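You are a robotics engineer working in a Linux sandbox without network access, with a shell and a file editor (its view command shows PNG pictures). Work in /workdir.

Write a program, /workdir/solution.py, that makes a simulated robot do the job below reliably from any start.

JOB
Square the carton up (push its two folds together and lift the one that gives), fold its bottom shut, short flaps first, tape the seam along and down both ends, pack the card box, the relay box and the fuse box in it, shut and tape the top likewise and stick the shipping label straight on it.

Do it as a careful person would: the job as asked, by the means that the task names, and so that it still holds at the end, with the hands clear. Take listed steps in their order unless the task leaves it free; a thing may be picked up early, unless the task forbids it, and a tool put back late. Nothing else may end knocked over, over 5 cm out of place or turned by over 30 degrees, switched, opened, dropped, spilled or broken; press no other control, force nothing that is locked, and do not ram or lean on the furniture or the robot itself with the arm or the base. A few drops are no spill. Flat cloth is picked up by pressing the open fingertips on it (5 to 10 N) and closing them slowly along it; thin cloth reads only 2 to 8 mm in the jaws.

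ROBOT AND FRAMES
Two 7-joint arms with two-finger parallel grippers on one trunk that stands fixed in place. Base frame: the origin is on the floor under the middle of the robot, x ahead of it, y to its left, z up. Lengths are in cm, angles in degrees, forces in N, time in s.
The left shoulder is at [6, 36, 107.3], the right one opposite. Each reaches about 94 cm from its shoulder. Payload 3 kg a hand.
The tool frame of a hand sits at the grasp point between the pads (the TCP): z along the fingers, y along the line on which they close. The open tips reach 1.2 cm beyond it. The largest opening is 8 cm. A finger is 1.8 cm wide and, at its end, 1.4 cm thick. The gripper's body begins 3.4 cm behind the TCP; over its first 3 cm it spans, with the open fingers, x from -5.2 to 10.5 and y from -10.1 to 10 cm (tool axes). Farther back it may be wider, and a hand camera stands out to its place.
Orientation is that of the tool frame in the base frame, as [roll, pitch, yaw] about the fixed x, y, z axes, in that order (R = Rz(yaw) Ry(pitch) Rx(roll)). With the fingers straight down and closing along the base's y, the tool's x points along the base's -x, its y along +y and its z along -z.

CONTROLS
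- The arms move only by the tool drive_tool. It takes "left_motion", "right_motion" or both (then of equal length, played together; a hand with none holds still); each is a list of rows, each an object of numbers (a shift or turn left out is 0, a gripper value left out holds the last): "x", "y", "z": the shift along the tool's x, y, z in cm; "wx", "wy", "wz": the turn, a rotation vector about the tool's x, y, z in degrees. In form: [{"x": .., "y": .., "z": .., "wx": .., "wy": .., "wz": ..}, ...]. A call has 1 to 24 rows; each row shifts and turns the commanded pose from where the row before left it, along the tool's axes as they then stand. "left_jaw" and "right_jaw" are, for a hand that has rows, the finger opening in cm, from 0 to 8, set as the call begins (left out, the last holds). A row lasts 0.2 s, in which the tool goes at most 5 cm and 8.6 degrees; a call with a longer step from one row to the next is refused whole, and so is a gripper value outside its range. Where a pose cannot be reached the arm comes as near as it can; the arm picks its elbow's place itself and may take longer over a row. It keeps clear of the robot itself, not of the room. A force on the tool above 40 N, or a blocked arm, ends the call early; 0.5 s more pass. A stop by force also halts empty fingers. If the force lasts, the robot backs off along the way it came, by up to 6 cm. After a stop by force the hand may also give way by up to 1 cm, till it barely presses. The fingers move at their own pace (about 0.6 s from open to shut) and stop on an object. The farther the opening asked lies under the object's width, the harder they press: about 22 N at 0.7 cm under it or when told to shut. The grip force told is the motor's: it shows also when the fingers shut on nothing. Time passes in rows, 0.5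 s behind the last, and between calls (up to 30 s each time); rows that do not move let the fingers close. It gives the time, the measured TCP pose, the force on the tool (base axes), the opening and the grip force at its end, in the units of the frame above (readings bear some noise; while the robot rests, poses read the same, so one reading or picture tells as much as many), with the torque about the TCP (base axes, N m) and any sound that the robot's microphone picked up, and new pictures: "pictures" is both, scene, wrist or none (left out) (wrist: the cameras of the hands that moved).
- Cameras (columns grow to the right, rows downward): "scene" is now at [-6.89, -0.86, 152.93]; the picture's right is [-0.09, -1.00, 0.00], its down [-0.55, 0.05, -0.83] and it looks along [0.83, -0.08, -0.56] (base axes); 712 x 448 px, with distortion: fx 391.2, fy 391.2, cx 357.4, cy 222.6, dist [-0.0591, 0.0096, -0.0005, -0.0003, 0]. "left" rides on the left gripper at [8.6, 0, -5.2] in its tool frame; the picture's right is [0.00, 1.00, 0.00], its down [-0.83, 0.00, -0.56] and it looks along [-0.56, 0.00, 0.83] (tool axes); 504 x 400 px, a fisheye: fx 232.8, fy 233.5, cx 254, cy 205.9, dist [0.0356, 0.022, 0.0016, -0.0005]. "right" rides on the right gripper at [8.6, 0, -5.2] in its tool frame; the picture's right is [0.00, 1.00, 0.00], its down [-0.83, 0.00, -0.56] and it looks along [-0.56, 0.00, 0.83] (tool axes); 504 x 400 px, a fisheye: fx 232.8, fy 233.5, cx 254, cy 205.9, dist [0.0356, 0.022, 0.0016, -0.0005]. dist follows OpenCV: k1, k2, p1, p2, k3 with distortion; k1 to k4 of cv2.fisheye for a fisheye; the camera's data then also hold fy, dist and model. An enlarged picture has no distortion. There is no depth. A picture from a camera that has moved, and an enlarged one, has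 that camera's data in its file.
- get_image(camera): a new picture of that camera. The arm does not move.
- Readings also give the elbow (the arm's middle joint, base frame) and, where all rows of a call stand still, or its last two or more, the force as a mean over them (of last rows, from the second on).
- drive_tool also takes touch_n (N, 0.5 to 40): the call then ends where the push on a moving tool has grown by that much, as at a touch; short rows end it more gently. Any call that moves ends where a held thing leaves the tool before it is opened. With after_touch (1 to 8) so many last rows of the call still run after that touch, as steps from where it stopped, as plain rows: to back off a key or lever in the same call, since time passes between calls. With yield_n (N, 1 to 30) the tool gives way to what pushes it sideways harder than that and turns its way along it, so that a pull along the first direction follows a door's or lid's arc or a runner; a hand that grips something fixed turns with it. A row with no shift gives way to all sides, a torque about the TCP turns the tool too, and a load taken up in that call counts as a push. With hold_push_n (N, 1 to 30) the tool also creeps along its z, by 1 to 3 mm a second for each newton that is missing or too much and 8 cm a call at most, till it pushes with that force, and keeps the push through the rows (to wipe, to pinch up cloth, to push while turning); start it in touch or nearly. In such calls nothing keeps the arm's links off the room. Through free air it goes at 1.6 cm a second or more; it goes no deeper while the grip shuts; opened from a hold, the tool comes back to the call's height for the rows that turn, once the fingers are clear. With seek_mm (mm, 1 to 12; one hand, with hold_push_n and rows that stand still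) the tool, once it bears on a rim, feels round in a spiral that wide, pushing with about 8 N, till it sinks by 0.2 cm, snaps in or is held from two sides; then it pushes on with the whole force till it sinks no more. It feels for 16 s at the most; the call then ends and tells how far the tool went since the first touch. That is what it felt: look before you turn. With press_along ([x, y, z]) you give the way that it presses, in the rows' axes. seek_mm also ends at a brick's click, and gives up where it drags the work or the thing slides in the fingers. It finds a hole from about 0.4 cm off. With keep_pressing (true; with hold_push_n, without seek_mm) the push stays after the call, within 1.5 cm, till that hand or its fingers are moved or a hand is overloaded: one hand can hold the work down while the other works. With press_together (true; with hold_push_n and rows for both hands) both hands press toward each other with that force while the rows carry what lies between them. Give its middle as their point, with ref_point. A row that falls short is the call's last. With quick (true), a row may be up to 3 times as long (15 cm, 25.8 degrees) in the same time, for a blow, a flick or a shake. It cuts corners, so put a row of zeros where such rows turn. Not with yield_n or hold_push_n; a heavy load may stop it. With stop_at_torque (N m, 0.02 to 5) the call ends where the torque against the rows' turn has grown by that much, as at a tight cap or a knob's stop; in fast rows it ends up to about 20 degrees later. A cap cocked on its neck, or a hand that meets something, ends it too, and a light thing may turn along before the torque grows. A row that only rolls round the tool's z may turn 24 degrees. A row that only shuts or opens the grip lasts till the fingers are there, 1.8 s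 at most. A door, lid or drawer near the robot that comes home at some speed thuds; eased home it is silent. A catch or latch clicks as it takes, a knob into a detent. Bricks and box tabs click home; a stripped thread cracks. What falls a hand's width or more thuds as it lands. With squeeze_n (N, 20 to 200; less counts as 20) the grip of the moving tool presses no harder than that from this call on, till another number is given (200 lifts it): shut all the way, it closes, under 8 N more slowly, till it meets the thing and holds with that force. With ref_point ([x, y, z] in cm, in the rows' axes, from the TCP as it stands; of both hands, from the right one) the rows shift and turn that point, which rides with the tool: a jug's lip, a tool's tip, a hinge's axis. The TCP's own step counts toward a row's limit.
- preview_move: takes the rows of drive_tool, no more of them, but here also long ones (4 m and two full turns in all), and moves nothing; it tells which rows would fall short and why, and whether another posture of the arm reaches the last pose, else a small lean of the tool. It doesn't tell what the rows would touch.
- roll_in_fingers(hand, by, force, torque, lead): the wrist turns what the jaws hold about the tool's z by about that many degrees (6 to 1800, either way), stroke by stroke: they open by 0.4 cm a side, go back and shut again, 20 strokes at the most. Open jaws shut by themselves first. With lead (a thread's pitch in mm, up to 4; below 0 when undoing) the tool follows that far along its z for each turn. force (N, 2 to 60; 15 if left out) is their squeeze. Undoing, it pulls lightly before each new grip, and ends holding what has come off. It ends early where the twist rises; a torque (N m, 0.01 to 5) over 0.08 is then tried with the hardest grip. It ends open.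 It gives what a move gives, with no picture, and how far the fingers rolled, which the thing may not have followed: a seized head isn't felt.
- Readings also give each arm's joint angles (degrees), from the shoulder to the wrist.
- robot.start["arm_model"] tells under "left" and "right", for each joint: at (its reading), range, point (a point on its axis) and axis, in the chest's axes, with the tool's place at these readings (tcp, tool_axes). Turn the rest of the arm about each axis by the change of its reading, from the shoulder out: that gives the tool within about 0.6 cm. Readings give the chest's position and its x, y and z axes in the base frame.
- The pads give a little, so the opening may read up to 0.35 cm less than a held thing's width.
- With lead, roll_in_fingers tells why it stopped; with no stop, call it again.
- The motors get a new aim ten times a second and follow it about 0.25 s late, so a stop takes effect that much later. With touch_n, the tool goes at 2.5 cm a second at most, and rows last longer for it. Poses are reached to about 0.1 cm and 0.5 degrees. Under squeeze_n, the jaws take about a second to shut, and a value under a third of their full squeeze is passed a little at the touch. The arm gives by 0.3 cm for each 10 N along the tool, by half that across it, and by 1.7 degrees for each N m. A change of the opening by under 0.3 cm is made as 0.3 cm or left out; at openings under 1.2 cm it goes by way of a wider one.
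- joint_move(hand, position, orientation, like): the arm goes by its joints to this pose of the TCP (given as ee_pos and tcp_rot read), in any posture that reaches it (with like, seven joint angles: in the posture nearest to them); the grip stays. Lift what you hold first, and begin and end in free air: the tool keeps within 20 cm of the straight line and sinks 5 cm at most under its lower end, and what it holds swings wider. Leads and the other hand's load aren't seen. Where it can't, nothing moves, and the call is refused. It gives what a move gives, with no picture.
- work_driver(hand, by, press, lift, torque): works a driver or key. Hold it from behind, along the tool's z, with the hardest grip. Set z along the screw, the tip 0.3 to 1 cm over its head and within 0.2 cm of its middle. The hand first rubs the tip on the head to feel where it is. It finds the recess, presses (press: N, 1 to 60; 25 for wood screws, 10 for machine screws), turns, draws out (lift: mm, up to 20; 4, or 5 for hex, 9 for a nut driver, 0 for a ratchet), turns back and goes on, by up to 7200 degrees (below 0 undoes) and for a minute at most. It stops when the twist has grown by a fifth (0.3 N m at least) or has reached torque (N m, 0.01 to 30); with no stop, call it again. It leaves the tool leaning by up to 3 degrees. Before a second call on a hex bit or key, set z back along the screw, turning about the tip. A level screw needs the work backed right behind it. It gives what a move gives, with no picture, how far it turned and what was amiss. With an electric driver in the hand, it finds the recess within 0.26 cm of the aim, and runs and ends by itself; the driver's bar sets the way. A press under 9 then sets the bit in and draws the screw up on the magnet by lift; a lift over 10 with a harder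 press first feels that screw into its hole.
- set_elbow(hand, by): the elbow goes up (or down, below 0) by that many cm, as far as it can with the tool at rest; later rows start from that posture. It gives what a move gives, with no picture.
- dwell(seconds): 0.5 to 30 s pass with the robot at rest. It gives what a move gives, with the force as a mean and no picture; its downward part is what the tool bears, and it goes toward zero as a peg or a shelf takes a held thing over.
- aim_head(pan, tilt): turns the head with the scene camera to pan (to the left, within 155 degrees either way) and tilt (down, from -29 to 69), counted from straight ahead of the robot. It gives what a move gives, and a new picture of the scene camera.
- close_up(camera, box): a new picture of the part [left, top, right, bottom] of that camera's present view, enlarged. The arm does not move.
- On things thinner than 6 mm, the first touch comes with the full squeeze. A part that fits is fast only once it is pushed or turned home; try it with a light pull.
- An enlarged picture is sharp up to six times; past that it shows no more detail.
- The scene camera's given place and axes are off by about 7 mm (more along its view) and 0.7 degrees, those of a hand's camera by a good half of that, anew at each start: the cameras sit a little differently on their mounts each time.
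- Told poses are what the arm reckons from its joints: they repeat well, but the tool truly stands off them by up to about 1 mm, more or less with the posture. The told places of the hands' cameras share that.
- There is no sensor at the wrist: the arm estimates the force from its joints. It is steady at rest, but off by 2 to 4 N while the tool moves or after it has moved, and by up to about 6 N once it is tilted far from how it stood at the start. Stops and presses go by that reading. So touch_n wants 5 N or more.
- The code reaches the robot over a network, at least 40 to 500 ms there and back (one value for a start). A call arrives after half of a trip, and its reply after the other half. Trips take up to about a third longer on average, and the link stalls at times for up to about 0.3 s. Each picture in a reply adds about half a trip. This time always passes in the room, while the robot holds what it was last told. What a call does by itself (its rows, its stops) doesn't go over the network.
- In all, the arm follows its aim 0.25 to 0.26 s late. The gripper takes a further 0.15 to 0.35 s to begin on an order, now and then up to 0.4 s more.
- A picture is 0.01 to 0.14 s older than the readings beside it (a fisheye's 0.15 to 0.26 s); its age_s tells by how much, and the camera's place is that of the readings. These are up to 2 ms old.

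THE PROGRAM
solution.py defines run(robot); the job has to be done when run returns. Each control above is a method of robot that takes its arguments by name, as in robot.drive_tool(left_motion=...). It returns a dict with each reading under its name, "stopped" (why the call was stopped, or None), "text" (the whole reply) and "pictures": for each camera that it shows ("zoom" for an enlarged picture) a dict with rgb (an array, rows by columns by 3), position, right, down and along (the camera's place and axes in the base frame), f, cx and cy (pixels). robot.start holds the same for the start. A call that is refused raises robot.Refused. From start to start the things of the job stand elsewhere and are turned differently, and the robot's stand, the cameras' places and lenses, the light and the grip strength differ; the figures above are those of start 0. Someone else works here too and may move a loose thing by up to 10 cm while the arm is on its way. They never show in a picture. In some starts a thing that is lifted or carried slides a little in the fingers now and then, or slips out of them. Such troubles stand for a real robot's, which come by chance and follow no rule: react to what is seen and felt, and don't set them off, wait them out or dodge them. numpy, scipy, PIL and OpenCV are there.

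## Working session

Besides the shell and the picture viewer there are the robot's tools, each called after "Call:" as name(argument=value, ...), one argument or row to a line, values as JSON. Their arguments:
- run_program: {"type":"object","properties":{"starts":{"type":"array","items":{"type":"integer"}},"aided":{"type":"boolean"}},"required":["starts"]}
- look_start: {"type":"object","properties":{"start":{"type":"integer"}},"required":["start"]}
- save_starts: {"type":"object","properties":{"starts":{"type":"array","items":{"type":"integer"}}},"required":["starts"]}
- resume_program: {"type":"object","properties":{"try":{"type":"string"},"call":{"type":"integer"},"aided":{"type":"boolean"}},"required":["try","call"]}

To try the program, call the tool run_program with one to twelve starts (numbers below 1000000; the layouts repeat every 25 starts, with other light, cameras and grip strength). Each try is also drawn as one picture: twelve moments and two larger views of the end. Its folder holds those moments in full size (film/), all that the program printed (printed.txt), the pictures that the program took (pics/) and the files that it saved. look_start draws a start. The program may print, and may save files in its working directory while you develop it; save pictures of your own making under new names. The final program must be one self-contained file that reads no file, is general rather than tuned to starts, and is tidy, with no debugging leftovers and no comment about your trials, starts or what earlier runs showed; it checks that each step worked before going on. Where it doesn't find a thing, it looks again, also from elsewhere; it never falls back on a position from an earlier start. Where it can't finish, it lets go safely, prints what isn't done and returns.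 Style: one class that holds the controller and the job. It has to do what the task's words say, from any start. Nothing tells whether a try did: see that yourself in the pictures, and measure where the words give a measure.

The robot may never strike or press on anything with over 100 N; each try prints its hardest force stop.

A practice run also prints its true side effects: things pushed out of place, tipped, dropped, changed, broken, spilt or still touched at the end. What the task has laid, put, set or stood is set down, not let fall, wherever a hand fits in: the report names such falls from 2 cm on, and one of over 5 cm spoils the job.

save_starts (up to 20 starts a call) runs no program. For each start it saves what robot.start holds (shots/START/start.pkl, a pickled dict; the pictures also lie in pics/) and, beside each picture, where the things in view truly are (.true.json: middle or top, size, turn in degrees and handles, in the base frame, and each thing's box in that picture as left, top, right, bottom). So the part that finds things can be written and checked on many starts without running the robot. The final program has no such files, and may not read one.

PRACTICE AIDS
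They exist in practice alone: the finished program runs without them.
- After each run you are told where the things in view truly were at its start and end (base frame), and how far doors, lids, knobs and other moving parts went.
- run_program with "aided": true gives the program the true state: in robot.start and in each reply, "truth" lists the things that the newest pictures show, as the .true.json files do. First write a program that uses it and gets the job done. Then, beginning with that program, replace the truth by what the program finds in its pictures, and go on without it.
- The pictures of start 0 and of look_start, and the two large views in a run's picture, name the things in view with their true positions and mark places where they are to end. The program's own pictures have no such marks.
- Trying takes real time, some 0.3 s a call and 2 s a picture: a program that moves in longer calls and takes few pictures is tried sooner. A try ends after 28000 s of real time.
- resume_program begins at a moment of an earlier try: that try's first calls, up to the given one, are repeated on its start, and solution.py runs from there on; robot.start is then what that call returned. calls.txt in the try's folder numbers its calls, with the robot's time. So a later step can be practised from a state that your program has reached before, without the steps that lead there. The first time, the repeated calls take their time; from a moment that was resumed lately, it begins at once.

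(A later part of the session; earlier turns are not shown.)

View /workdir/pics/s.png

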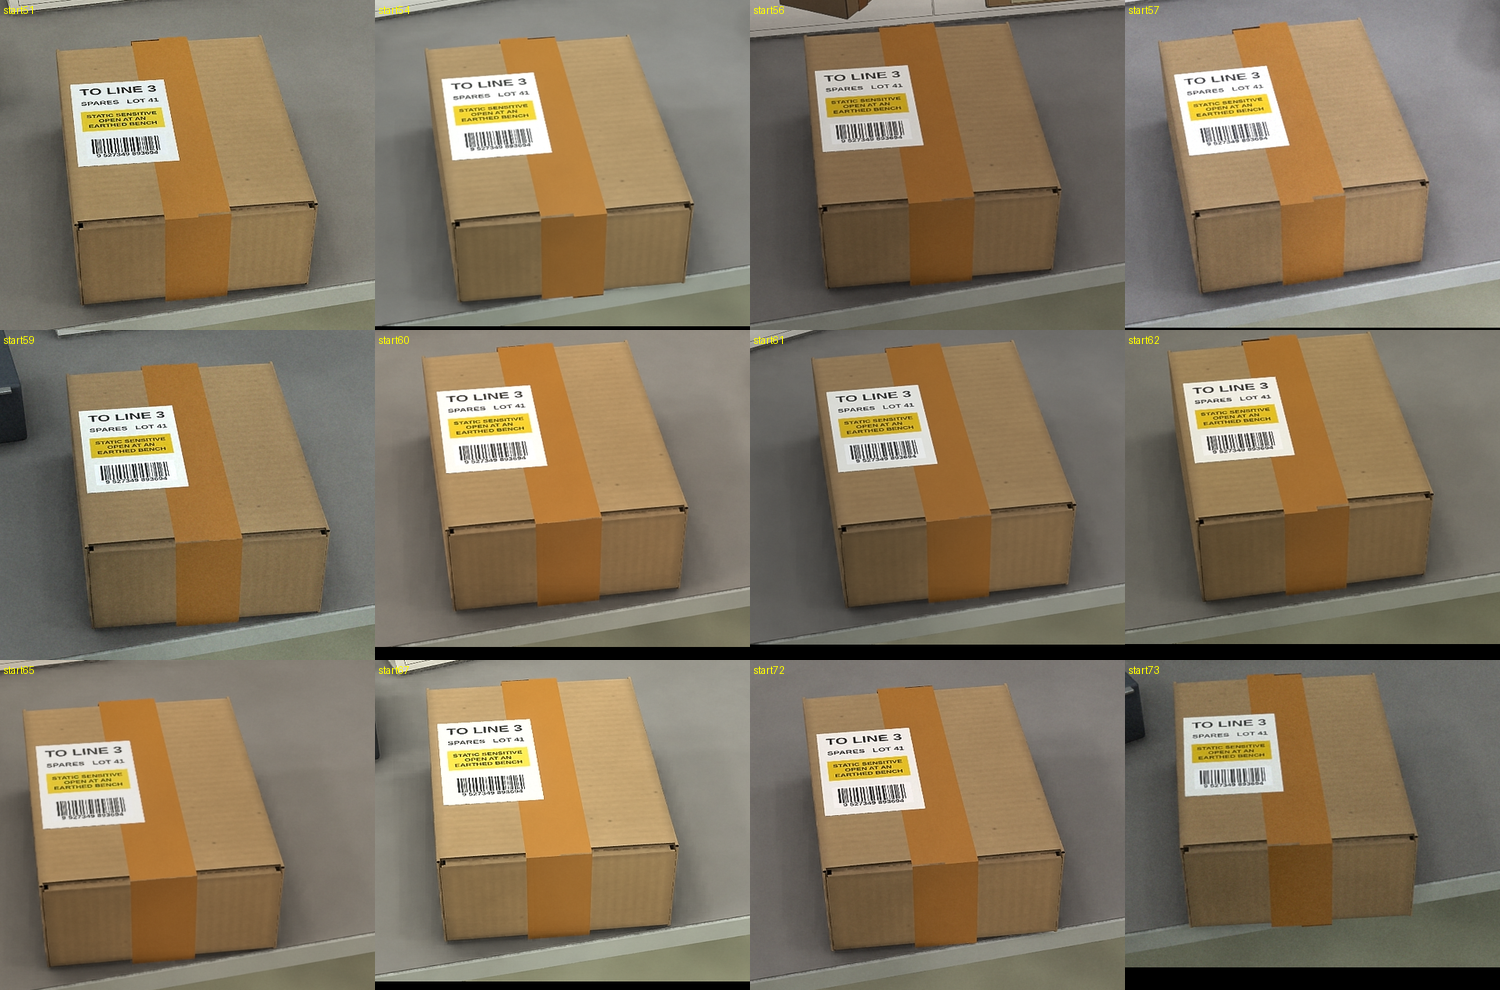

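```bash
cd /workdir && wc -l src/*.py && cat dev/build.py && cat src/a_head.py src/b_geo.py
```

```text
   46 src/a_head.py
  310 src/b_geo.py
  197 src/c_vis.py
  346 src/d_ctl.py
  109 src/e_box.py
  152 src/f_erect.py
   37 src/g_fold.py
  113 src/h_gun.py
  110 src/h_tape.py
  128 src/i_pack.py
   67 src/j_label.py
   57 src/z_run.py
 1672 total
#!/usr/bin/env python3
# build.py final | dev [LAST] [RUN STAGE] | exp RUN CALL < snippet (defines EXP(self))
import sys,glob,pickle,zlib,base64,os
src=''.join(open(f).read() for f in sorted(glob.glob('/workdir/src/*.py'))); a=sys.argv
enc=lambda st:base64.b64encode(zlib.compress(pickle.dumps(st))).decode()
run=lambda n:sorted(glob.glob(f'/workdir/runs/{n}*'))[0]
if a[1]=='exp':
    d=run(a[2]); n=int(a[3])
    if os.path.exists(d+'/at.pkl'): at,head=pickle.load(open(d+'/at.pkl','rb')); st=dict(at[n],head=head,stage=0)
    else: st=pickle.load(open(d+'/state1.pkl','rb')); st['calls']=n; del st['aim']
    src+=open('/workdir/dev/hook.py').read()+f'LAST=99\nSTATE={enc(st)!r}\n'+sys.stdin.read(); print('resume',os.path.basename(d),'call',n)
elif a[1]=='dev':
    last=int(a[2]) if len(a)>2 else 99; s=''
    if len(a)>3:
        d=run(a[3]); st=pickle.load(open(f'{d}/state{a[4]}.pkl','rb')); s=enc(st); print('resume',os.path.basename(d),'call',st['calls'])
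    src+=open('/workdir/dev/hook.py').read()+f'LAST={last}\nSTATE={s!r}\n'
open('/workdir/solution.py','w').write(src); compile(src,'s','exec'); print(src.count('\n'),'lines')
"""Erects, packs, tapes and labels a carton with two arms.

Lengths are in cm, angles in degrees and forces in N, all in the robot's base frame.
Every thing is modelled as a set of cuboids. The same models serve to find the things
by their outlines in the pictures and to keep the hands clear of them.
"""
import itertools
import math

import cv2
import numpy as np
from scipy.optimize import least_squares
from scipy.spatial.transform import Rotation

LEFT, RIGHT = 'left', 'right'
HANDS = (LEFT, RIGHT)
SIDE = {LEFT: 1, RIGHT: -1}
TABLE = 74.0
INWARD = {LEFT: np.array([0, -1, 0]), RIGHT: np.array([0, 1, 0])}
UP = np.array([0.0, 0.0, 1.0])
DOWN = np.diag([-1.0, 1.0, -1.0])       # tool axes: fingers down, camera toward the robot
TIP = 1.2                               # from the tool's centre to the fingertips

# The carton: half its inner length, width and wall height, its board and its flaps.
HALF_L, HALF_W, HALF_H, BOARD, FLAP = 12.0, 8.5, 5.05, 0.35, 8.6
BOTTOM_RIM, TOP_RIM = TABLE + 18.7, TABLE + 10.3    # its upper hinges when it is upside down, and upright
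BOXES = {'card box': (15.0, 5.4, 3.6), 'relay box': (10.5, 4.8, 2.8), 'fuse box': (8.5, 4.2, 3.2)}
COLOURS = {'carton': 'brown', 'card box': 'black', 'relay box': 'white', 'fuse box': 'yellow'}
LEG = 5.3                               # how far the tape runs down an end wall
LABEL, FEEDER = (11.4, 7.6), (11.8, 12.0, 7.5)

# The tape gun, in its own axes: from the handle to the roller, toward the roll, and up.
GUN_Z = TABLE + 2.9
ROLL, ROLLER, HANDLE = np.array([3.68, 1.05, 0]), np.array([14.15, -5.05, 0]), np.array([-4.0, -1.7, 0.2])
HOLD = Rotation.from_euler('y', -19.7, degrees=True).as_matrix() @ DOWN     # the axes of the hand that holds it

# Where the hands wait and look from (x, y, z, yaw), and where each thing is looked for (x, y, yaws).
PARK = {LEFT: (42, 52, 110, 0), RIGHT: (42, -60, 110, 0)}
LOOKOUTS = {RIGHT: ((66, -40, 106, 0), (70, -36, 102, 90), (76, -30, 106, 170)),
            LEFT: ((66, 0, 106, 0), (66, -4, 100, -90), (70, -4, 106, -170))}
GUN_LOOKOUTS = (((60, -52, 106, 0), (72, -54, 106, 90), (77, -48, 106, 170)), ((72, -30, 106, 30), (78, -24, 106, 130)))
ZONES = {'carton': ((56, 88), (-45, -2), range(-40, 41, 5)), 'label': ((70, 102), (-16, 26), range(-60, 61, 10)),
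         'gun': ((64, 100), (-88, -42), range(-50, 61, 10)), 'fuse box': ((55, 100), (-22, 42), range(0, 180, 10)),
         'relay box': ((55, 100), (-22, 42), range(0, 180, 10)), 'card box': ((55, 100), (-22, 42), range(0, 360, 10))}


# ---------------------------------------------------------------- geometry

def vec(*values):
    return np.array(values, float)


def unit(v):
    return v / np.linalg.norm(v, axis=-1, keepdims=True)


def sin(angle):
    return math.sin(math.radians(angle))


def cos(angle):
    return math.cos(math.radians(angle))


def rx(a):
    return np.array([[1, 0, 0], [0, cos(a), -sin(a)], [0, sin(a), cos(a)]])


def ry(a):
    return np.array([[cos(a), 0, sin(a)], [0, 1, 0], [-sin(a), 0, cos(a)]])


def rz(a):
    return np.array([[cos(a), -sin(a), 0], [sin(a), cos(a), 0], [0, 0, 1]])


def wrap(angle, period=360):
    return (angle + period / 2) % period - period / 2


def turn_between(a, b):
    """Rotation vector, in degrees and in a's axes, that turns axes a into axes b."""
    return Rotation.from_matrix(a.T @ b).as_rotvec(degrees=True)


def turned(axes, turn):
    return axes @ Rotation.from_rotvec(turn, degrees=True).as_matrix()


def cuboid(centre, half, axes=np.eye(3)):
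    """A cuboid as the 3 x 4 map of the cube from -1 to 1."""
    return np.column_stack([axes * half, centre])


def disc(centre, radius, half_height, slabs=8):
    half = (radius * cos(90 / slabs), radius * sin(90 / slabs), half_height)
    return [cuboid(centre, half, rz(180 * i / slabs)) for i in range(slabs)]


def placed(parts, position, axes):
    parts = axes @ np.array(parts)
    parts[:, :, 3] += position
    return parts


def grown(parts, margin):
    return parts * (1 + margin * vec(1, 1, 1, 0) / np.linalg.norm(parts, axis=1, keepdims=True))


def on_table(parts, pose, z=TABLE):
    return placed(parts, vec(pose[0], pose[1], z), rz(pose[2]))


def within(frame, pose):
    """A hand's pose in the base frame, given one in a frame (x, y, yaw) that lies on the floor."""
    return vec(frame[0], frame[1], 0) + rz(frame[2]) @ pose[0], rz(frame[2]) @ pose[1]


def moved(frame, x=0.0, y=0.0, yaw=0.0):
    return vec(*within(frame, (vec(x, y, 0), DOWN))[0][:2], frame[2] + yaw)


def raised(pose, by):
    return pose[0] + by * UP, pose[1]


def backed(pose, by):
    return pose[0] - by * pose[1][:, 2], pose[1]


def between(a, b, share):
    return a[0] + share * (b[0] - a[0]), turned(a[1], share * turn_between(a[1], b[1]))


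def gap(parts, others):
    """The least distance between two sets of cuboids, or a little less; below 0 where they overlap."""
    a, b = (np.swapaxes(p, 2, 3) for p in np.broadcast_arrays(parts[:, None], others[None]))
    edges = np.concatenate([a[:, :, :3], b[:, :, :3]], 2)
    crossed = np.cross(a[:, :, :3, None], b[:, :, None, :3]).reshape(*a.shape[:2], 9, 3)
    ways = np.swapaxes(unit(np.concatenate([edges, crossed], 2) + 1e-9), 2, 3)
    return (abs((a - b)[:, :, 3:] @ ways) - abs(edges @ ways).sum(2, keepdims=True)).max(3).min()


def pierced(parts, eye, points):
    """Whether the line of sight to each point passes through one of the cuboids."""
    hit = np.zeros(len(points), bool)
    for part in parts:
        inverse = np.linalg.inv(part[:, :3])
        start, way = inverse @ (eye - part[:, 3]), (points - eye) @ inverse.T + 1e-12
        a, b = (-1 - start) / way, (1 - start) / way
        hit |= np.maximum(np.minimum(a, b).max(1), 0) < np.maximum(a, b).min(1)
    return hit


def edge_points(parts, spacing):
    """Points along all edges: their cuboid's number, their place on the cube and their edge's axis."""
    number, place, axis = [], [], []
    for i, part in enumerate(parts):
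        for k in range(3):
            count = int(2 * np.linalg.norm(part[:, k]) / spacing + 0.5)
            along = (2 * np.arange(count) + 1) / max(count, 1) - 1
            for a, b in itertools.product((-1, 1), repeat=2):
                place.append(np.roll(np.column_stack([along, along * 0 + a, along * 0 + b]), k, 1))
                number += [i] * count
                axis += [k] * count
    place = np.vstack(place)
    return np.array(number), np.column_stack([place, np.ones(len(place))]), np.array(axis)


def points_of(parts, number, place):
    return np.einsum('nij,nj->ni', parts[number], place)


def skeleton(parts):
    return points_of(parts, *edge_points(parts, 0.7)[:2])


# ---------------------------------------------------------------- models

def carton_parts(corner=90.0, upper=(0, 0, 0, 0), lower=(0, 0, 0, 0)):
    """Walls and flaps round the middle of a carton whose length lies along x.

    corner is the angle between its walls. The flaps are listed right, far, left, near;
    their angles count inward from straight.
    """
    along, across = vec(HALF_L, 0, 0), HALF_W * vec(cos(corner), sin(corner), 0)
    parts = []
    for i, (middle, half) in enumerate(((-across, along), (along, across), (across, -along), (-along, -across))):
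        width = np.linalg.norm(half)
        axes = rz(math.degrees(math.atan2(half[1], half[0])))
        middle = middle - axes[:, 1] * BOARD / 2
        hinge = HALF_H - BOARD * (i % 2)
        parts.append(cuboid(middle, (width, BOARD / 2, hinge), axes))
        for way, angle in ((1, upper[i]), (-1, lower[i])):
            flap = axes @ rx(-way * angle)
            centre = middle + way * (hinge * UP + FLAP / 2 * flap[:, 2])
            parts.append(cuboid(centre, (width - BOARD, BOARD / 2, FLAP / 2), flap))
    return np.array(parts)


def lying_carton(pose, corner):
    """The carton on its side. pose is that of the wall it lies on."""
    middle = vec(0, -HALF_W * cos(corner), BOARD + HALF_W * sin(corner))
    return on_table(placed(carton_parts(corner), middle, rz(-90) @ rx(90)), pose)


def standing_carton(pose, rim, corner, flaps):
    """The carton with its upper hinges at the height rim: on its shut bottom, or on its open top flaps."""
    lower = 90 if rim == TOP_RIM else 0
    return on_table(carton_parts(corner, flaps, [lower] * 4), pose, rim - HALF_H)


def sheet_parts(size, pose, z):
    return on_table([cuboid(0 * UP, (size[0] / 2, size[1] / 2, 0.02))], pose, z)


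def feeder_parts(label_pose):
    size = vec(*FEEDER)
    feeder = on_table([cuboid((2.6, 0, size[2] / 2 - 0.1), size / 2)], label_pose)
    return np.vstack([feeder, sheet_parts(LABEL, label_pose, TABLE + size[2])])


def gun_parts(place, axes):
    """The gun's red handle, its orange roll, the red hub on that, and the head with its side plate."""
    parts = ([cuboid((-8.73, -1.69, -0.11), (6.38, 0.94, 1.52))], disc(ROLL, 5.4, 2.5), disc(ROLL + 2.4 * UP, 3.7, 0.05),
             [cuboid((11, -3.7, 0), (4.3, 2.6, 2.9)), cuboid((4.8, -1.3, -2.8), (8.3, 2.7, 0.1))])
    return [placed(part, place, axes) for part in parts]


def hand_parts(pose, opening):
    parts = [cuboid((0, 0, -7.55), (2.2, 10.1, 3.95)), cuboid((-4.1, 0, -6.55), (1.1, 1.6, 1.85)),
             cuboid((9.15, 0, -6.8), (1.65, 1.3, 1.7)), cuboid((0, 0, -17), (4.2, 4.2, 5.7)),
             cuboid((0, 6.5, -14.3), (2, 2.3, 2.7))]
    for side in (1, -1):
        parts += [cuboid((0, side * (opening / 2 + 0.7), 0), (0.9, 0.7, TIP)),
                  cuboid((0, side * (opening / 2 + 1.1), -2.6), (1.0, 1.1, 1.0))]
    return placed(parts, *pose)


# ---------------------------------------------------------------- poses of the hands

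def leaning(hand, tilt):
    """Tool axes with the jaws along x, the camera outward and the fingertips leading inward by tilt."""
    return rx(-SIDE[hand] * tilt) @ rz(-SIDE[hand] * 90) @ DOWN


def tip_at(point, axes, edge=0.0):
    """The pose that puts the fingertips at the point; edge is along their width."""
    return point - axes @ vec(edge, 0, TIP), axes


def at_fold(hand, x, inward, z, tilt=8.0, roll=0.0):
    """The fingertips' leading edge at the flat carton's fold, in the carton's frame. roll lifts the hand's far end."""
    fold = HALF_L if hand == LEFT else -HALF_L - 2 * HALF_W
    return tip_at(vec(x, fold - SIDE[hand] * inward, z + 1.4 * sin(roll)), ry(-roll) @ leaning(hand, tilt), -0.9)


def beside(hand, x, y, z, tilt):
    """The fingertips y out from the seam on the hand's own side, in the carton's frame."""
    return tip_at(vec(x, SIDE[hand] * y, z), leaning(hand, tilt))


def on_flap(hand, rim, angle, tilt, x, radius):
    """The fingertips on the outside of a long flap that is folded in by the angle."""
    out = BOARD / 2 + 0.9 * abs(cos(angle + tilt))
    y = HALF_W + BOARD / 2 - radius * sin(angle) + out * cos(angle)
    return beside(hand, x, y, rim + radius * cos(angle) + out * sin(angle), tilt)


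def sideways(hand, middle, roll, half, droop=0.0):
    """The fingertips against a wall that is half away from middle. At roll 0 the camera is on top."""
    side, droop = SIDE[hand], droop * cos(roll)
    axes = ry(roll) @ rx(side * 90) @ rz(side * 90) @ ry(-droop)
    return tip_at(middle + vec(0, side * (half + 0.9 * abs(sin(droop))), 0), axes)


def box_grasps(size, firm):
    """Grasps of a box in its own frame, from the plainest on. Those that aren't firm may be askew or at its very end."""
    length, _, height = size
    options = itertools.product((0, 1, -1, 2, -2, 3, -3), (0, 16, -16, 30, -30, 42), (0, 180), (0, 30, -30))
    for shift, pitch, flip, skew in sorted(options, key=lambda o: abs(o[0]) + abs(o[1]) / 12 + abs(o[3])):
        along = shift * (length / 2 - 1.5) / 3
        if not firm or (abs(along) < 4.5 and not skew):
            yield vec(along, 0, TABLE + height - 0.7), rz(flip + skew) @ DOWN @ ry(pitch)


def on_handle(along=HANDLE[0]):
    """The grasp of the lying gun, in its frame on the floor."""
    return vec(along, HANDLE[1], GUN_Z + HANDLE[2]), ry(-19) @ DOWN


def handle_grasp(place, axes, along, pitch, flip, side):
    """A grasp of the gun however it lies, from side degrees round the handle. flip turns the camera toward the roller."""
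    point = vec(along, HANDLE[1], 0) + rx(side) @ (HANDLE * UP)
    return place + axes @ point, axes @ rx(side) @ ry(-pitch) @ rz(flip) @ DOWN


def taping(x, z, lean, twist=0.0, slid=0.0):
    """The pose that holds the gun's roller on the seam at x and z, with the handle leaning toward the robot.

    twist turns the hand alone, which presses the roller toward the robot; slid is how far the gun hangs low.
    """
    gun = ry(-lean) @ rx(90) @ rz(-90)
    return vec(x, 0, z) + gun @ (HANDLE - ROLLER - (slid, 0, 0)), ry(twist) @ gun @ HOLD


def pinching(heading, z, pitch, back=0.0):
    """The left hand's pinch of the label's near left corner, in the label's frame on the floor."""
    corner = vec(0.4 - LABEL[0] / 2, LABEL[1] / 2 - 0.5, z)
    return corner - back * rz(heading)[:, 0], rz(heading) @ ry(90 + pitch) @ rz(-90)


def dab(x, y, z, tilt=0):
    """The right hand's fingertips z over the shut top, in a frame on the floor."""
    return tip_at(vec(x, y, TOP_RIM + 0.2 + z), leaning(RIGHT, tilt), 0.9 * (tilt > 0))


def from_shoulder(hand, place):
    return place - vec(6, 36 * SIDE[hand], 107.3)


def bearing(hand, place):
    x, y, _ = from_shoulder(hand, place)
    return math.degrees(math.atan2(y, x))


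def wrist_angle(hand, pose):
    """About what the last joint reads when the fingers point down in this pose."""
    yaw = math.degrees(math.atan2(-pose[1][0, 1], pose[1][1, 1]))
    return wrap(SIDE[hand] * (yaw - bearing(hand, pose[0])) + 45) - 45


def usual_posture(hand, pose):
    """Joint angles that leave the joints free to go on from the pose, with the fingers down or for the label."""
    if pose[1][2, 2] > -0.6:
        return 10, 50, 15, 90, 120, 20, -55
    return -SIDE[hand] * bearing(hand, pose[0]), 0, 0, 115, 0, 60, wrist_angle(hand, pose)


def stretch(hand, pose):
    """How far the arm's wrist is from its shoulder, as a share of what is comfortable."""
    x, y, z = from_shoulder(hand, pose[0]) @ pose[1]
    return math.hypot(math.hypot(x, y) - 8.8, z - 20.7) / 70.3


def drawn_in(hand, pose):
    """The pose, moved toward the shoulder as far as the arm's reach needs."""
    while stretch(hand, pose) > 0.98 and from_shoulder(hand, pose[0])[0] > 20:
        pose = pose[0] - unit(from_shoulder(hand, pose[0]) * (1, 1, 0)), pose[1]
    return pose


def reachable(hand, pose, most=1.0):
    return stretch(hand, pose) < most and -204 < wrist_angle(hand, pose) < 100
```

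```bash
cd /workdir && cat src/c_vis.py src/d_ctl.py
```

```text
# ---------------------------------------------------------------- vision

def ramp(x, low, high):
    return np.clip((x - low) / (high - low), 0, 1)


def likeness(rgb, colour):
    """How much each pixel has the named colour, from 0 to 1. The table's grey is (1, 1, 1) in rgb."""
    r, g, b = np.moveaxis(rgb, -1, 0)
    light, warm, red = (r + g + b) / 3, (r - b) / (r + b + 0.15), (r - g) / (r + g + 0.15)
    if colour == 'brown':
        return ramp(warm, 0.02, 0.21)
    if colour == 'black':
        return ramp(np.log(b + 0.01), 0, -1.0) * np.maximum(ramp(red, 0.09, 0.06), ramp(r, 0.5, 0.4))
    if colour == 'white':
        return ramp(light, 1.0, 1.8)
    if colour == 'yellow':
        return ramp(warm - 2.2 * np.maximum(red, 0), 0.02, 0.3)
    if colour == 'orange':
        return ramp(red, 0.02, 0.17)
    if colour == 'deep orange':
        return ramp(red + warm, 0.35, 0.48)
    return ramp(red - 0.4 * np.maximum(warm, 0), 0.02, 0.2)


def eye_of(view, mounts):
    """The camera's place and axes, corrected by what is known of its mounting error."""
    error = mounts[view['camera']]
    return view['position'] + view['axes'] @ error[:3], turned(view['axes'], error[3:])


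def pixels(view, mounts, points):
    eye, axes = eye_of(view, mounts)
    x, y, z = np.moveaxis((points - eye) @ axes, -1, 0)
    k = view.get('dist')
    if view.get('model') == 'fisheye':
        r = np.hypot(x, y) + 1e-9
        t = np.arctan2(r, z)
        gain = t * (1 + k[0] * t ** 2 + k[1] * t ** 4 + k[2] * t ** 6 + k[3] * t ** 8) / r
        a, b = x * gain, y * gain
    else:
        a, b = x / np.maximum(z, 1e-3), y / np.maximum(z, 1e-3)
        if k is not None:
            r2 = np.minimum(a * a + b * b, 3)
            gain = 1 + k[0] * r2 + k[1] * r2 ** 2 + k[4] * r2 ** 3
            a, b = (a * gain + 2 * k[2] * a * b + k[3] * (r2 + 2 * a * a),
                    b * gain + 2 * k[3] * a * b + k[2] * (r2 + 2 * b * b))
    return view['f'] * a + view['cx'], view.get('fy', view['f']) * b + view['cy']


def colours_at(view, mounts, points):
    """The picture's colours at a two-dimensional array of points; NaN where it doesn't show them."""
    u, v = (np.float32(np.clip(c, -9, 9999)) for c in pixels(view, mounts, points))
    return cv2.remap(view['image'], u, v, cv2.INTER_LINEAR, borderValue=(np.nan,) * 3)


def floor_plan(corner, counts, step):
    x, y = np.indices(counts) * step
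    return np.dstack([corner[0] + x, corner[1] + y, x * 0 + TABLE])


def table_grey(view, mounts, cast=None):
    """The table's colour in a picture; cast is that colour in an earlier one of the same camera."""
    rgb = colours_at(view, mounts, floor_plan((57, -80), (57, 154), 0.7)).reshape(-1, 3)
    rgb = rgb[rgb.sum(1) > 120]
    grey, slack = (np.ones(3), 0.16) if cast is None else (cast, 0.07)
    for _ in range(4):
        r, g, b = (rgb / grey).T
        near = abs(r - b) < slack * (r + b)
        if slack < 0.1:
            near &= abs(np.log(g + 1e-3)) < 0.45
        if near.sum() < 30:
            break
        grey, slack = np.median(rgb[near], 0), 0.07
    return grey


def search(view, mounts, shapes, zone, yaws, hidden=()):
    """Roughly, the pose (x, y, yaw) within zone at which the outlines of shapes(pose) best hold their colours."""
    eye, step, rim = eye_of(view, mounts)[0], 0.4, 3
    pose, score = vec(np.mean(zone[0]), np.mean(zone[1]), 0), -1
    cube = np.array([(*corner, 1) for corner in itertools.product((-1, 1), repeat=3)]).T
    for _ in range(3):
        matches = 0
        for i, (_, colour) in enumerate(shapes(pose)):
            rays = np.array([np.moveaxis(shapes(vec(*pose[:2], yaw))[i][0] @ cube, 1, 2) for yaw in yaws]) - eye
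            shadows = (eye + rays * (TABLE - eye[2]) / rays[..., 2:])[..., :2] - pose[:2]
            low = shadows.min((0, 1, 2)) - (rim + 1) * step
            size = np.int32((shadows.max((0, 1, 2)) - low) / step) + rim + 2
            plan = floor_plan(np.array(zone)[:, 0] + low, np.int32(np.ptp(zone, axis=1) / step) + size, step)
            seen = np.float32(np.nan_to_num(likeness(colours_at(view, mounts, plan), colour), nan=0.1))
            seen[pierced(hidden, eye, plan.reshape(-1, 3)).reshape(seen.shape)] = 0.1
            patterns = []
            for shadow in np.int32((shadows - low)[..., ::-1] / step * 16):
                inside = np.zeros(size, np.uint8)
                for corners in shadow:
                    cv2.fillConvexPoly(inside, cv2.convexHull(corners), 1, shift=4)
                ring = cv2.dilate(inside, np.ones((3, 3), np.uint8), iterations=rim) - inside
                patterns.append(np.float32(inside / inside.sum() - ring / ring.sum()))
            matches = matches + np.array([cv2.matchTemplate(seen, p, cv2.TM_CCORR) for p in patterns])
        turn, row, column = np.unravel_index(matches.argmax(), matches.shape)
        pose, score = vec(zone[0][0] + row * step, zone[1][0] + column * step, yaws[turn]), matches.max() / (i + 1)
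    return pose, score


def outline(view, mounts, parts, colour, reach, hidden=()):
    """Looks for the colour's edge within reach of the parts' outline.

    Returns the outline's points where it is found (as cuboid number and place), the normals
    of the planes of sight through the edge in the camera's axes, and how many points were tried.
    """
    eye, axes = eye_of(view, mounts)
    number, place, axis = edge_points(parts, 0.5)
    points, tangent = points_of(parts, number, place), parts[number, :, axis]
    normal = unit(np.cross(tangent, points - eye))
    ahead, behind = (pierced(parts, eye, points + side * 0.01 * normal) for side in (1, -1))
    normal[ahead] *= -1
    keep = (ahead != behind) & ~pierced(parts, eye, points + 0.8 * normal) & ~pierced(hidden, eye, points)
    number, place, points, tangent, normal = (a[keep] for a in (number, place, points, tangent, normal))
    if not keep.any():
        return number, place, normal, 0
    pixel = np.linalg.norm(points - eye, axis=1).mean() / view['f']
    step, flank = max(pixel / 2, reach / 16), 6
    count = int(reach / step) + 2
    offsets = step * (np.arange(2 * (count + flank)) - count - flank + 0.5)
    profile = likeness(colours_at(view, mounts, points[:, None] + normal[:, None] * offsets[:, None]), colour)
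    shown = np.isfinite(profile).all(1)
    total = np.pad(np.cumsum(np.nan_to_num(profile), 1), ((0, 0), (1, 0)))
    drop = (2 * total[:, flank:-flank] - total[:, :-2 * flank] - total[:, 2 * flank:]) / flank
    best = drop.argmax(1)
    a, b, c = (drop[np.arange(len(best)), np.clip(best + i, 0, 2 * count)] for i in (-1, 0, 1))
    found = shown & (b > 0.2) & (best > 0) & (best < 2 * count)
    offset = step * (best - count + 0.5 * (a - c) / np.minimum(a - 2 * b + c, -1e-6))
    planes = unit(np.cross(tangent, points + normal * offset[:, None] - eye)) @ axes
    return number[found], place[found], planes[found], shown.sum()


def refine(views, mounts, shapes, start, slack, reaches, hidden=()):
    """Fits numbers to the outlines in the views.

    shapes(numbers) gives a list of (parts, colour); mounts may be a function of the numbers too.
    slack is how far each number may be from its start. Returns the numbers and the share of the
    outline that agrees with the pictures.
    """
    mounts_of = mounts if callable(mounts) else lambda _: mounts
    start, slack = np.array(start, float), np.array(slack, float)
    numbers, share = start, 0.0
    for reach in reaches:
        edges = [(view, i, outline(view, mounts_of(numbers), parts, colour, reach, hidden))
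                 for view in views for i, (parts, colour) in enumerate(shapes(numbers))]

        def misses(trial):
            models, rows = shapes(trial), []
            for view, i, (number, place, planes, _) in edges:
                eye, axes = eye_of(view, mounts_of(trial))
                rows.append(((points_of(models[i][0], number, place) - eye) @ axes * planes).sum(1))
            return np.concatenate(rows)

        def costs(trial):
            miss = misses(trial) / (0.25 * reach)
            return np.concatenate([0.5 * np.sign(miss) * np.sqrt(np.log1p(miss ** 2)), (trial - start) / slack])

        numbers = least_squares(costs, numbers, x_scale=slack, max_nfev=12, ftol=1e-3).x
        share = (abs(misses(numbers)) < 0.25).sum() / max(sum(edge[2][3] for edge in edges), 30)
    return numbers, share


def guess_gun(views, mounts, low, high):
    """Roughly, the place and axes of the gun between the corners low and high, however it lies.

    Random poses are rated by the colours that the views show at the handle, the hub and the roll.
    Brown counts little against a pose, since the carton may hide a part.
    """
    def colours(view, points, red):
        rgb = colours_at(view, mounts, points)
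        right = np.where(red, likeness(rgb, 'red'), likeness(rgb, 'deep orange') - likeness(rgb, 'red'))
        return np.nan_to_num(np.maximum(right, 0.4 * likeness(rgb, 'brown')) - 0.5)

    ring, middle = np.array([rz(a)[:, 0] for a in range(0, 360, 40)]), vec(-8.7, -1.7, 0)
    marks = np.vstack([middle + np.outer(range(-6, 7), (1, 0, 0)), ROLL + 2.5 * (ring + UP),
                       ROLL + 4.5 * ring + 2.5 * UP, ROLL + 5.2 * ring + UP, ROLL + 5.2 * ring - UP]) - middle
    normals = np.vstack([np.zeros((13, 3)), np.tile(UP, (18, 1)), ring, ring])
    random, count = np.random.default_rng(0), 12000
    cloud = random.uniform(low, high, (500, 500, 3))
    places = cloud.reshape(-1, 3)[np.argsort(-sum(colours(view, cloud, True) for view in views), None)[:200]]
    places, turns = random.choice(places, count), Rotation.from_quat(random.normal(size=(count, 4)))
    for spread in (2, 1.2, 0.7, 0.4, 0):
        axes = turns.as_matrix()
        points = places[:, None] + marks @ np.swapaxes(axes, 1, 2)
        score = sum((colours(view, points, np.arange(len(marks)) < 22)
                     * (((view['position'] - places)[:, None] @ axes)[:, 0] @ normals.T >= 0)).sum(1) for view in views)
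        height = points[..., 2].min(1) - TABLE
        score -= 100 * (height < -0.5 - spread) + 6 * (height > 1.5 + spread)
        best = random.choice(np.argsort(-score)[:1 + int(30 * spread)], count)
        places = places[best] + random.normal(0, spread / 2, (count, 3))
        turns = turns[best] * Rotation.from_rotvec(random.normal(0, spread, (count, 3)) * (25, 5, 5), degrees=True)
    return places[0] - turns[0].apply(middle), turns[0].as_matrix()

# ---------------------------------------------------------------- the robot at work

class Packer:
    """Drives the two arms through the job. A step that goes wrong raises RuntimeError."""

    def __init__(self, robot):
        self.robot, self.reading, self.heard = robot, robot.start, ''
        self.aim = {hand: self.pose(hand) for hand in HANDS}
        self.mounts = {camera: np.zeros(6) for camera in (LEFT, RIGHT, 'scene')}
        self.grey, self.head = {}, None
        self.things = {}                # x, y and yaw of what stands on the table
        self.rolled = dict.fromkeys(ZONES, 0)   # how far each thing has rolled about its length
        self.load = self.source = None  # what has been taken up and not yet put down, and the pose it was taken in
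        self.rim = None                 # the height of the carton's upper hinges, once it stands
        self.angles = vec(2, 0, 0, 0, 0)    # the angle between its walls, and those of its upper flaps
        self.rest = {}                  # each hand's force reading before it began to press
        self.bench = self.rack = None   # where the carton is worked on, and where a fallen gun is laid out
        self.front = self.left_edge = self.gun_home = None

    # ------------------------------------------------------------ moving

    def pose(self, hand):
        turn = Rotation.from_euler('xyz', self.reading[hand + '_tcp_rot'], degrees=True)
        return vec(*self.reading[hand + '_ee_pos']), turn.as_matrix()

    def force(self, hand):
        return vec(*self.reading[hand + '_ft_force'])

    def opening(self, hand):
        return self.reading[hand + '_grip_width']

    def holds(self, hand):
        return self.reading[hand + '_finger_force'] > 5 and self.opening(hand) > 1

    def call(self, control, **arguments):
        reply = getattr(self.robot, control)(**arguments)
        if 'left_ee_pos' in reply:
            self.reading = reply
        self.heard += ' '.join(line for line in reply['text'].split('\n') if 'heard:' in line)
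        return reply

    def move(self, ways, frame=(0, 0, 0), step=4.0, turn=8.0, jaws=None, touch=None, loose=False, **extras):
        """Takes the hands together through their lists of poses, which are given in frame.

        With touch, a push of that size ends the move. A loose move may fall short. Returns whether it came to its end.
        """
        tracks = {hand: [self.aim[hand]] for hand in ways}
        for goals in zip(*ways.values()):
            legs = {hand: (tracks[hand][-1], within(frame, goal)) for hand, goal in zip(ways, goals)}
            count = int(max(max(np.linalg.norm(a[0] - b[0]) / step, np.linalg.norm(turn_between(a[1], b[1])) / turn)
                            for a, b in legs.values())) + 1
            for hand, (a, b) in legs.items():
                tracks[hand] += [between(a, b, (i + 1) / count) for i in range(count)]
        for first in range(0, len(tracks[hand]) - 1, 24):
            arguments = dict(extras, touch_n=touch) if touch else dict(extras)
            for hand, track in tracks.items():
                part = track[first:first + 25]
                rows = [map(float, (*(b[0] - a[0]) @ a[1], *turn_between(a[1], b[1]))) for a, b in zip(part, part[1:])]
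                arguments[hand + '_motion'] = [dict(zip(('x', 'y', 'z', 'wx', 'wy', 'wz'), row)) for row in rows]
                if jaws is not None:
                    arguments[hand + '_jaw'] = float(jaws)
                self.aim[hand] = part[-1]
            stopped = self.call('drive_tool', **arguments)['stopped']
            short = any(np.linalg.norm(self.aim[hand][0] - self.pose(hand)[0]) > 3 + 0.06 * np.linalg.norm(self.force(hand))
                        for hand in tracks)
            for hand in tracks:
                if stopped or short or f'{hand} hand out of reach' in self.reading['text']:
                    self.aim[hand] = self.pose(hand)
            if stopped or short:
                if (touch and 'force' in stopped) if stopped else loose:
                    return False
                raise RuntimeError(stopped or 'a hand fell short')
        return True

    def together(self, way, **options):
        return self.move({hand: way(hand) for hand in HANDS}, **options)

    def lift(self, hand, by, **options):
        return self.move({hand: [raised(self.aim[hand], by)]}, **options)

    def grip(self, hand, opening, force=200):
        self.move({hand: [self.aim[hand]] * 5}, jaws=opening, squeeze_n=force)

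    def clasp(self, hand, name, width, force=200, slack=0.5):
        """Closes the hand. Returns whether it holds a thing of that width."""
        self.grip(hand, width - 1 if force < 200 else 0, force)
        self.load, self.source = name, self.aim[hand]
        return -0.5 < self.opening(hand) - width < slack

    def release(self, hand, wider):
        if not self.holds(hand):
            raise RuntimeError(f'the {self.load} is no longer in the hand')
        self.grip(hand, min(self.opening(hand) + wider, 8))
        self.load = None

    def aloft(self, hand, pose):
        """The pose, lifted clear of all that is on the table."""
        ceiling = max(100, skeleton(self.carton(vec(0, 0, 0)))[:, 2].max() + 9)
        return drawn_in(hand, raised(pose, max(ceiling - pose[0][2], 0)))

    def swing(self, hand, pose):
        """Goes to the pose by the joints, into the arm's usual posture. Returns False if the arm finds no way."""
        try:
            self.call('joint_move', hand=hand, position=pose[0].tolist(), like=vec(*usual_posture(hand, pose)).tolist(),
                      orientation=Rotation.from_matrix(pose[1]).as_euler('xyz', degrees=True).tolist())
        except self.robot.Refused:
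            return False
        if self.reading['stopped']:
            self.aim[hand] = self.pose(hand)
            raise RuntimeError(self.reading['stopped'])
        self.aim[hand] = pose
        return True

    def reach(self, hand, pose, jaws=None):
        """Goes up, over and down to the pose."""
        for _ in range(3):
            up = self.aloft(hand, self.aim[hand])
            if up[0][2] > self.aim[hand][0][2] + 0.5:
                self.move({hand: [up]}, loose=True)
        over = self.aloft(hand, pose)
        if not self.swing(hand, over):
            self.swing(hand, ((self.aim[hand][0] + over[0]) / 2, over[1]))
            if not self.swing(hand, over):
                self.move({hand: [over]})
        if jaws is not None or np.linalg.norm(over[0] - pose[0]) > 0.1:
            self.move({hand: [pose]}, jaws=jaws)

    def visit(self, hand, spot):
        pose = self.aloft(hand, (vec(*spot[:3]), rz(spot[3]) @ DOWN))
        if np.linalg.norm(pose[0] - self.aim[hand][0]) > 1:
            self.reach(hand, pose)

    def park(self, *hands):
        for hand in itertools.filterfalse(self.holds, hands or HANDS):
            self.visit(hand, PARK[hand])

    def pressing(self, ways, frame):
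        """The mean force with which the hands press along their ways, which are given in frame."""
        return np.mean([(self.rest[hand] - self.force(hand)) @ rz(frame[2]) @ way for hand, way in ways.items()])

    def press(self, ways, pose, frame, force, most, depth=0.0, slack=1.0):
        """Moves the hands on by pose(hand, depth) till they press along their ways with the force. Returns that depth.

        Past half of the most depth, a force that is short by slack will do.
        """
        if not depth:
            self.rest = {hand: self.force(hand) for hand in ways}
        while depth < most:
            self.move({hand: [pose(hand, depth)] for hand in ways}, frame, step=0.6)
            missing = force - self.pressing(ways, frame)
            if missing < (slack if depth > most / 2 else 1):
                return depth
            depth += np.clip(missing / 25, 0.1, 0.6)
        raise RuntimeError('the carton is not where it was seen')

    def let_go(self):
        """Puts back what the hands still hold and takes them clear."""
        self.aim = {hand: self.pose(hand) for hand in HANDS}
        if (self.force(LEFT) - self.force(RIGHT))[1] > 14:
            self.together(lambda hand: [raised(self.aim[hand], -12)], step=1, touch=8)
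        for hand in filter(self.holds, HANDS if self.load else ()):
            self.reach(hand, raised(self.source, 5))
            self.move({hand: [self.source]}, step=1, touch=8)
            self.grip(hand, min(self.opening(hand) + 1.5, 8))
        self.together(lambda hand: [backed(self.aim[hand], 5)], step=1, touch=15, loose=True)
        self.park()

    # ------------------------------------------------------------ looking

    def view(self, picture, camera):
        axes = np.column_stack([picture['right'], picture['down'], picture['along']])
        image = cv2.GaussianBlur(np.float32(picture['rgb']), (0, 0), 0.7)
        if camera in HANDS:     # leave out the lens's dark rim and the fingers
            row, column = np.indices(image.shape[:2])
            image[(np.hypot(column - picture['cx'], row - picture['cy']) > 255) | (row > 262)] = np.nan
        view = dict(picture, camera=camera, axes=Rotation.from_matrix(axes).as_matrix(), image=image)
        if camera not in self.grey:
            self.grey[camera] = np.float32(table_grey(view, self.mounts))
        image /= self.grey[camera]
        return view

    def look(self, hand):
        self.call('dwell', seconds=0.5)
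        return self.view(self.call('get_image', camera=hand)['pictures'][hand], hand)

    def zoom(self, points):
        """An enlarged picture from the head that shows the points."""
        spots = np.column_stack(pixels(self.head, self.mounts, np.array(points, float)))
        box = np.clip([spots.min(0) - 12, spots.max(0) + 12], 0, self.head['rgb'].shape[1::-1])
        return self.view(self.call('close_up', camera='scene', box=[int(b) for b in box.flat])['pictures']['zoom'], 'scene')

    def carton(self, pose):
        """The carton's parts in its present shape. Five angles after x, y and yaw stand for another shape."""
        corner, *flaps = pose[3:] if len(pose) > 3 else self.angles
        return standing_carton(pose, self.rim, corner, flaps) if self.rim else lying_carton(pose, corner)

    def size(self, name):
        return abs(rx(self.rolled[name])) @ BOXES[name]

    def solid(self, name, pose):
        """All parts of a thing that lies at the pose."""
        if name in BOXES:
            return on_table([cuboid(self.size(name)[2] / 2 * UP, self.size(name) / 2)], pose)
        if name == 'gun':
            return np.vstack(gun_parts(vec(*pose[:2], GUN_Z), rz(pose[2])))
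        return self.carton(pose) if name == 'carton' else feeder_parts(pose)

    def shapes(self, name, pose):
        """The parts by which a thing is recognised, each with its colour."""
        if name == 'gun':
            return [(np.vstack(gun_parts(vec(*pose[:2], GUN_Z), rz(pose[2]))[:3:2]), 'red')]
        if name == 'label':
            return [(sheet_parts(LABEL, pose, TABLE + FEEDER[2]), 'white')]
        if name == 'relay box':
            return [(sheet_parts(self.size(name), pose, TABLE + self.size(name)[2]), 'white')]
        shapes = [(self.solid(name, pose), COLOURS[name])]
        if name == 'card box' and not self.rolled[name]:
            shapes.append((sheet_parts((3.7, 3.2), moved(pose, 5), TABLE + BOXES[name][2]), 'white'))
        return shapes

    def bulk(self, *but):
        """The parts of everything on the table but the named things."""
        return np.vstack([np.zeros((0, 3, 4)), *(self.solid(*thing) for thing in self.things.items() if thing[0] not in but)])

    def settle(self, name, views, guess):
        """Fits a thing's pose to the views, starting from a guess. Returns how well it fits, or 0 if it isn't there."""
        if name == 'carton' and self.rim:
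            guess = (*guess, *self.angles)
        pose, share = refine(views, self.mounts, lambda trial: self.shapes(name, trial), guess,
                             (3, 3, 15, 2, 4, 4, 4, 4)[:len(guess)], (1.5, 0.6, 0.3), self.bulk(name))
        if share < 0.55:
            return 0
        self.things[name] = pose[:3]
        return share

    def locate(self, name, view):
        """Searches a view for a thing. A box that has slipped may lie on any side."""
        def match(roll):
            self.rolled[name] = roll
            pose, score = search(view, self.mounts, lambda trial: self.shapes(name, trial), zone, yaws, self.bulk(name))
            return score > 0.3 and self.settle(name, [view], pose)

        *zone, yaws = ZONES[name]
        if name == 'carton' and name in self.things:
            yaws = np.add(yaws, self.things[name][2])
        return match(max((0, 90, 180), key=match) if name == self.load else self.rolled[name])

    def glance(self, name):
        """Looks for a thing with the head: where it was, then all round."""
        if name in self.things and name != self.load:
            view = self.zoom(np.vstack([skeleton(parts) for parts, _ in self.shapes(name, self.things[name])]))
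            if self.settle(name, [view], self.things[name]):
                return True
        reach = skeleton(self.shapes(name, vec(0, 0, 0))[0][0])
        corners = [reach + (x, y, 0) for x, y in itertools.product(*ZONES[name][:2])]
        return self.locate(name, self.zoom(np.vstack(corners)))

    def seek(self, name):
        """Takes the free hands out of the way and looks for a thing. If the head doesn't see it, they look."""
        self.park()
        found = self.glance(name)
        for hand in itertools.filterfalse(self.holds, LOOKOUTS):
            found = found or any(self.visit(hand, spot) or self.locate(name, self.look(hand)) for spot in LOOKOUTS[hand])
            self.park(hand)
        return found

    def find(self, name):
        if not self.seek(name):
            raise RuntimeError(f'the {name} is not to be seen')

    def stayed(self, name, *hands):
        """A last look from the hands before they close in. Returns False if the thing is elsewhere by now."""
        before, aims = self.things[name], dict(self.aim)
        seen = self.settle(name, [self.look(hand) for hand in hands], before)
        if not seen:
            self.find(name)
        shift = self.things[name] - before
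        same = np.hypot(*shift[:2]) < 1.2 and abs(wrap(shift[2])) < 6
        if same and not seen:
            for hand in hands:
                self.reach(hand, aims[hand])
        return same

    def approach(self, name, poses, jaws):
        """Brings the hands to their poses in a thing's frame, anew if it has been moved. Returns that frame."""
        for _ in range(4):
            for hand, pose in poses.items():
                self.reach(hand, within(self.things[name], pose), jaws)
            if self.stayed(name, *poses):
                return self.things[name]
        raise RuntimeError(f'the {name} does not stay in its place')

    def expect(self, *flaps):
        """Checks that each flap has left its old place and shows at its new angle."""
        old, self.angles = self.angles, vec(90, *flaps)
        self.find('carton')
        before, after = self.carton((*self.things['carton'], *old)), self.carton(self.things['carton'])
        view = self.zoom(skeleton(np.vstack([before, after])))
        for parts, others, there in ((before, after, False), (after, before, True)):
            for part in parts:
                points = np.vstack([skeleton(part[None] * (size, size, size, 1)) for size in (0.3, 0.55, 0.8)])
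                points = points[~pierced(grown(others, 0.5), eye_of(view, self.mounts)[0], points)]
                if len(points) > 12:
                    brown = np.nanmean(likeness(colours_at(view, self.mounts, points[None]), 'brown'))
                    if brown < 0.6 if there else brown > 0.9:
                        raise RuntimeError('a flap is not as it should be')

    def calibrate(self):
        """Learns how the cameras sit on their mounts from seven views of the flat carton."""
        def mounts(numbers):
            return dict(self.mounts, left=numbers[:6], right=numbers[6:12])

        self.park()
        self.head = self.view(self.call('aim_head', pan=-14, tilt=42)['pictures']['scene'], 'scene')
        views = []
        for hand, spots in LOOKOUTS.items():
            for spot in spots:
                self.visit(hand, spot)
                views.append(self.look(hand))
            self.park(hand)
        *zone, yaws = ZONES['carton']
        pose, _ = max((search(view, self.mounts, lambda trial: self.shapes('carton', trial), zone, yaws)
                       for view in views[::3]), key=lambda result: result[1])
        numbers, share = refine(views, mounts, lambda trial: self.shapes('carton', trial[12:]),
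                                (*np.zeros(12), *pose), (*[0.25] * 12, 5, 5, 10), (2, 0.8, 0.4))
        flat = self.shapes('carton', numbers[12:])
        head, head_share = refine([self.zoom(skeleton(flat[0][0]))], lambda trial: {'scene': trial}, lambda _: flat,
                                  np.zeros(6), (0.4, 0.4, 0.7, 0.6, 0.6, 0.6), (6, 3, 1, 0.4))
        if min(share, head_share) < 0.85:
            raise RuntimeError('the pictures of the flat carton do not agree')
        self.mounts, self.things['carton'] = dict(mounts(numbers), scene=head), numbers[12:]

    def survey(self):
        """Finds the table's front and left edges and all things, and chooses the place of work."""
        self.calibrate()
        profile = np.nanmedian(colours_at(self.head, self.mounts, floor_plan((49, -12), (140, 350), 0.1))[..., 1], 1)
        self.front = 49 + 0.1 * np.argmax(profile[:-6] - profile[6:])
        profile = np.nanmedian(colours_at(self.head, self.mounts, floor_plan((60, 24), (300, 280), 0.1))[..., 1], 0)
        self.left_edge = 23.3 + 0.1 * np.argmin(profile)
        farther = np.clip(self.front - 54.7, 0, 1.5)
        self.bench, self.rack = vec(67.5 + farther, -20, -6 - 2.7 * farther), vec(self.front + 14, -60, -15)
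        for name in list(ZONES)[1:]:
            self.find(name)
        self.gun_home = self.things['gun']
```

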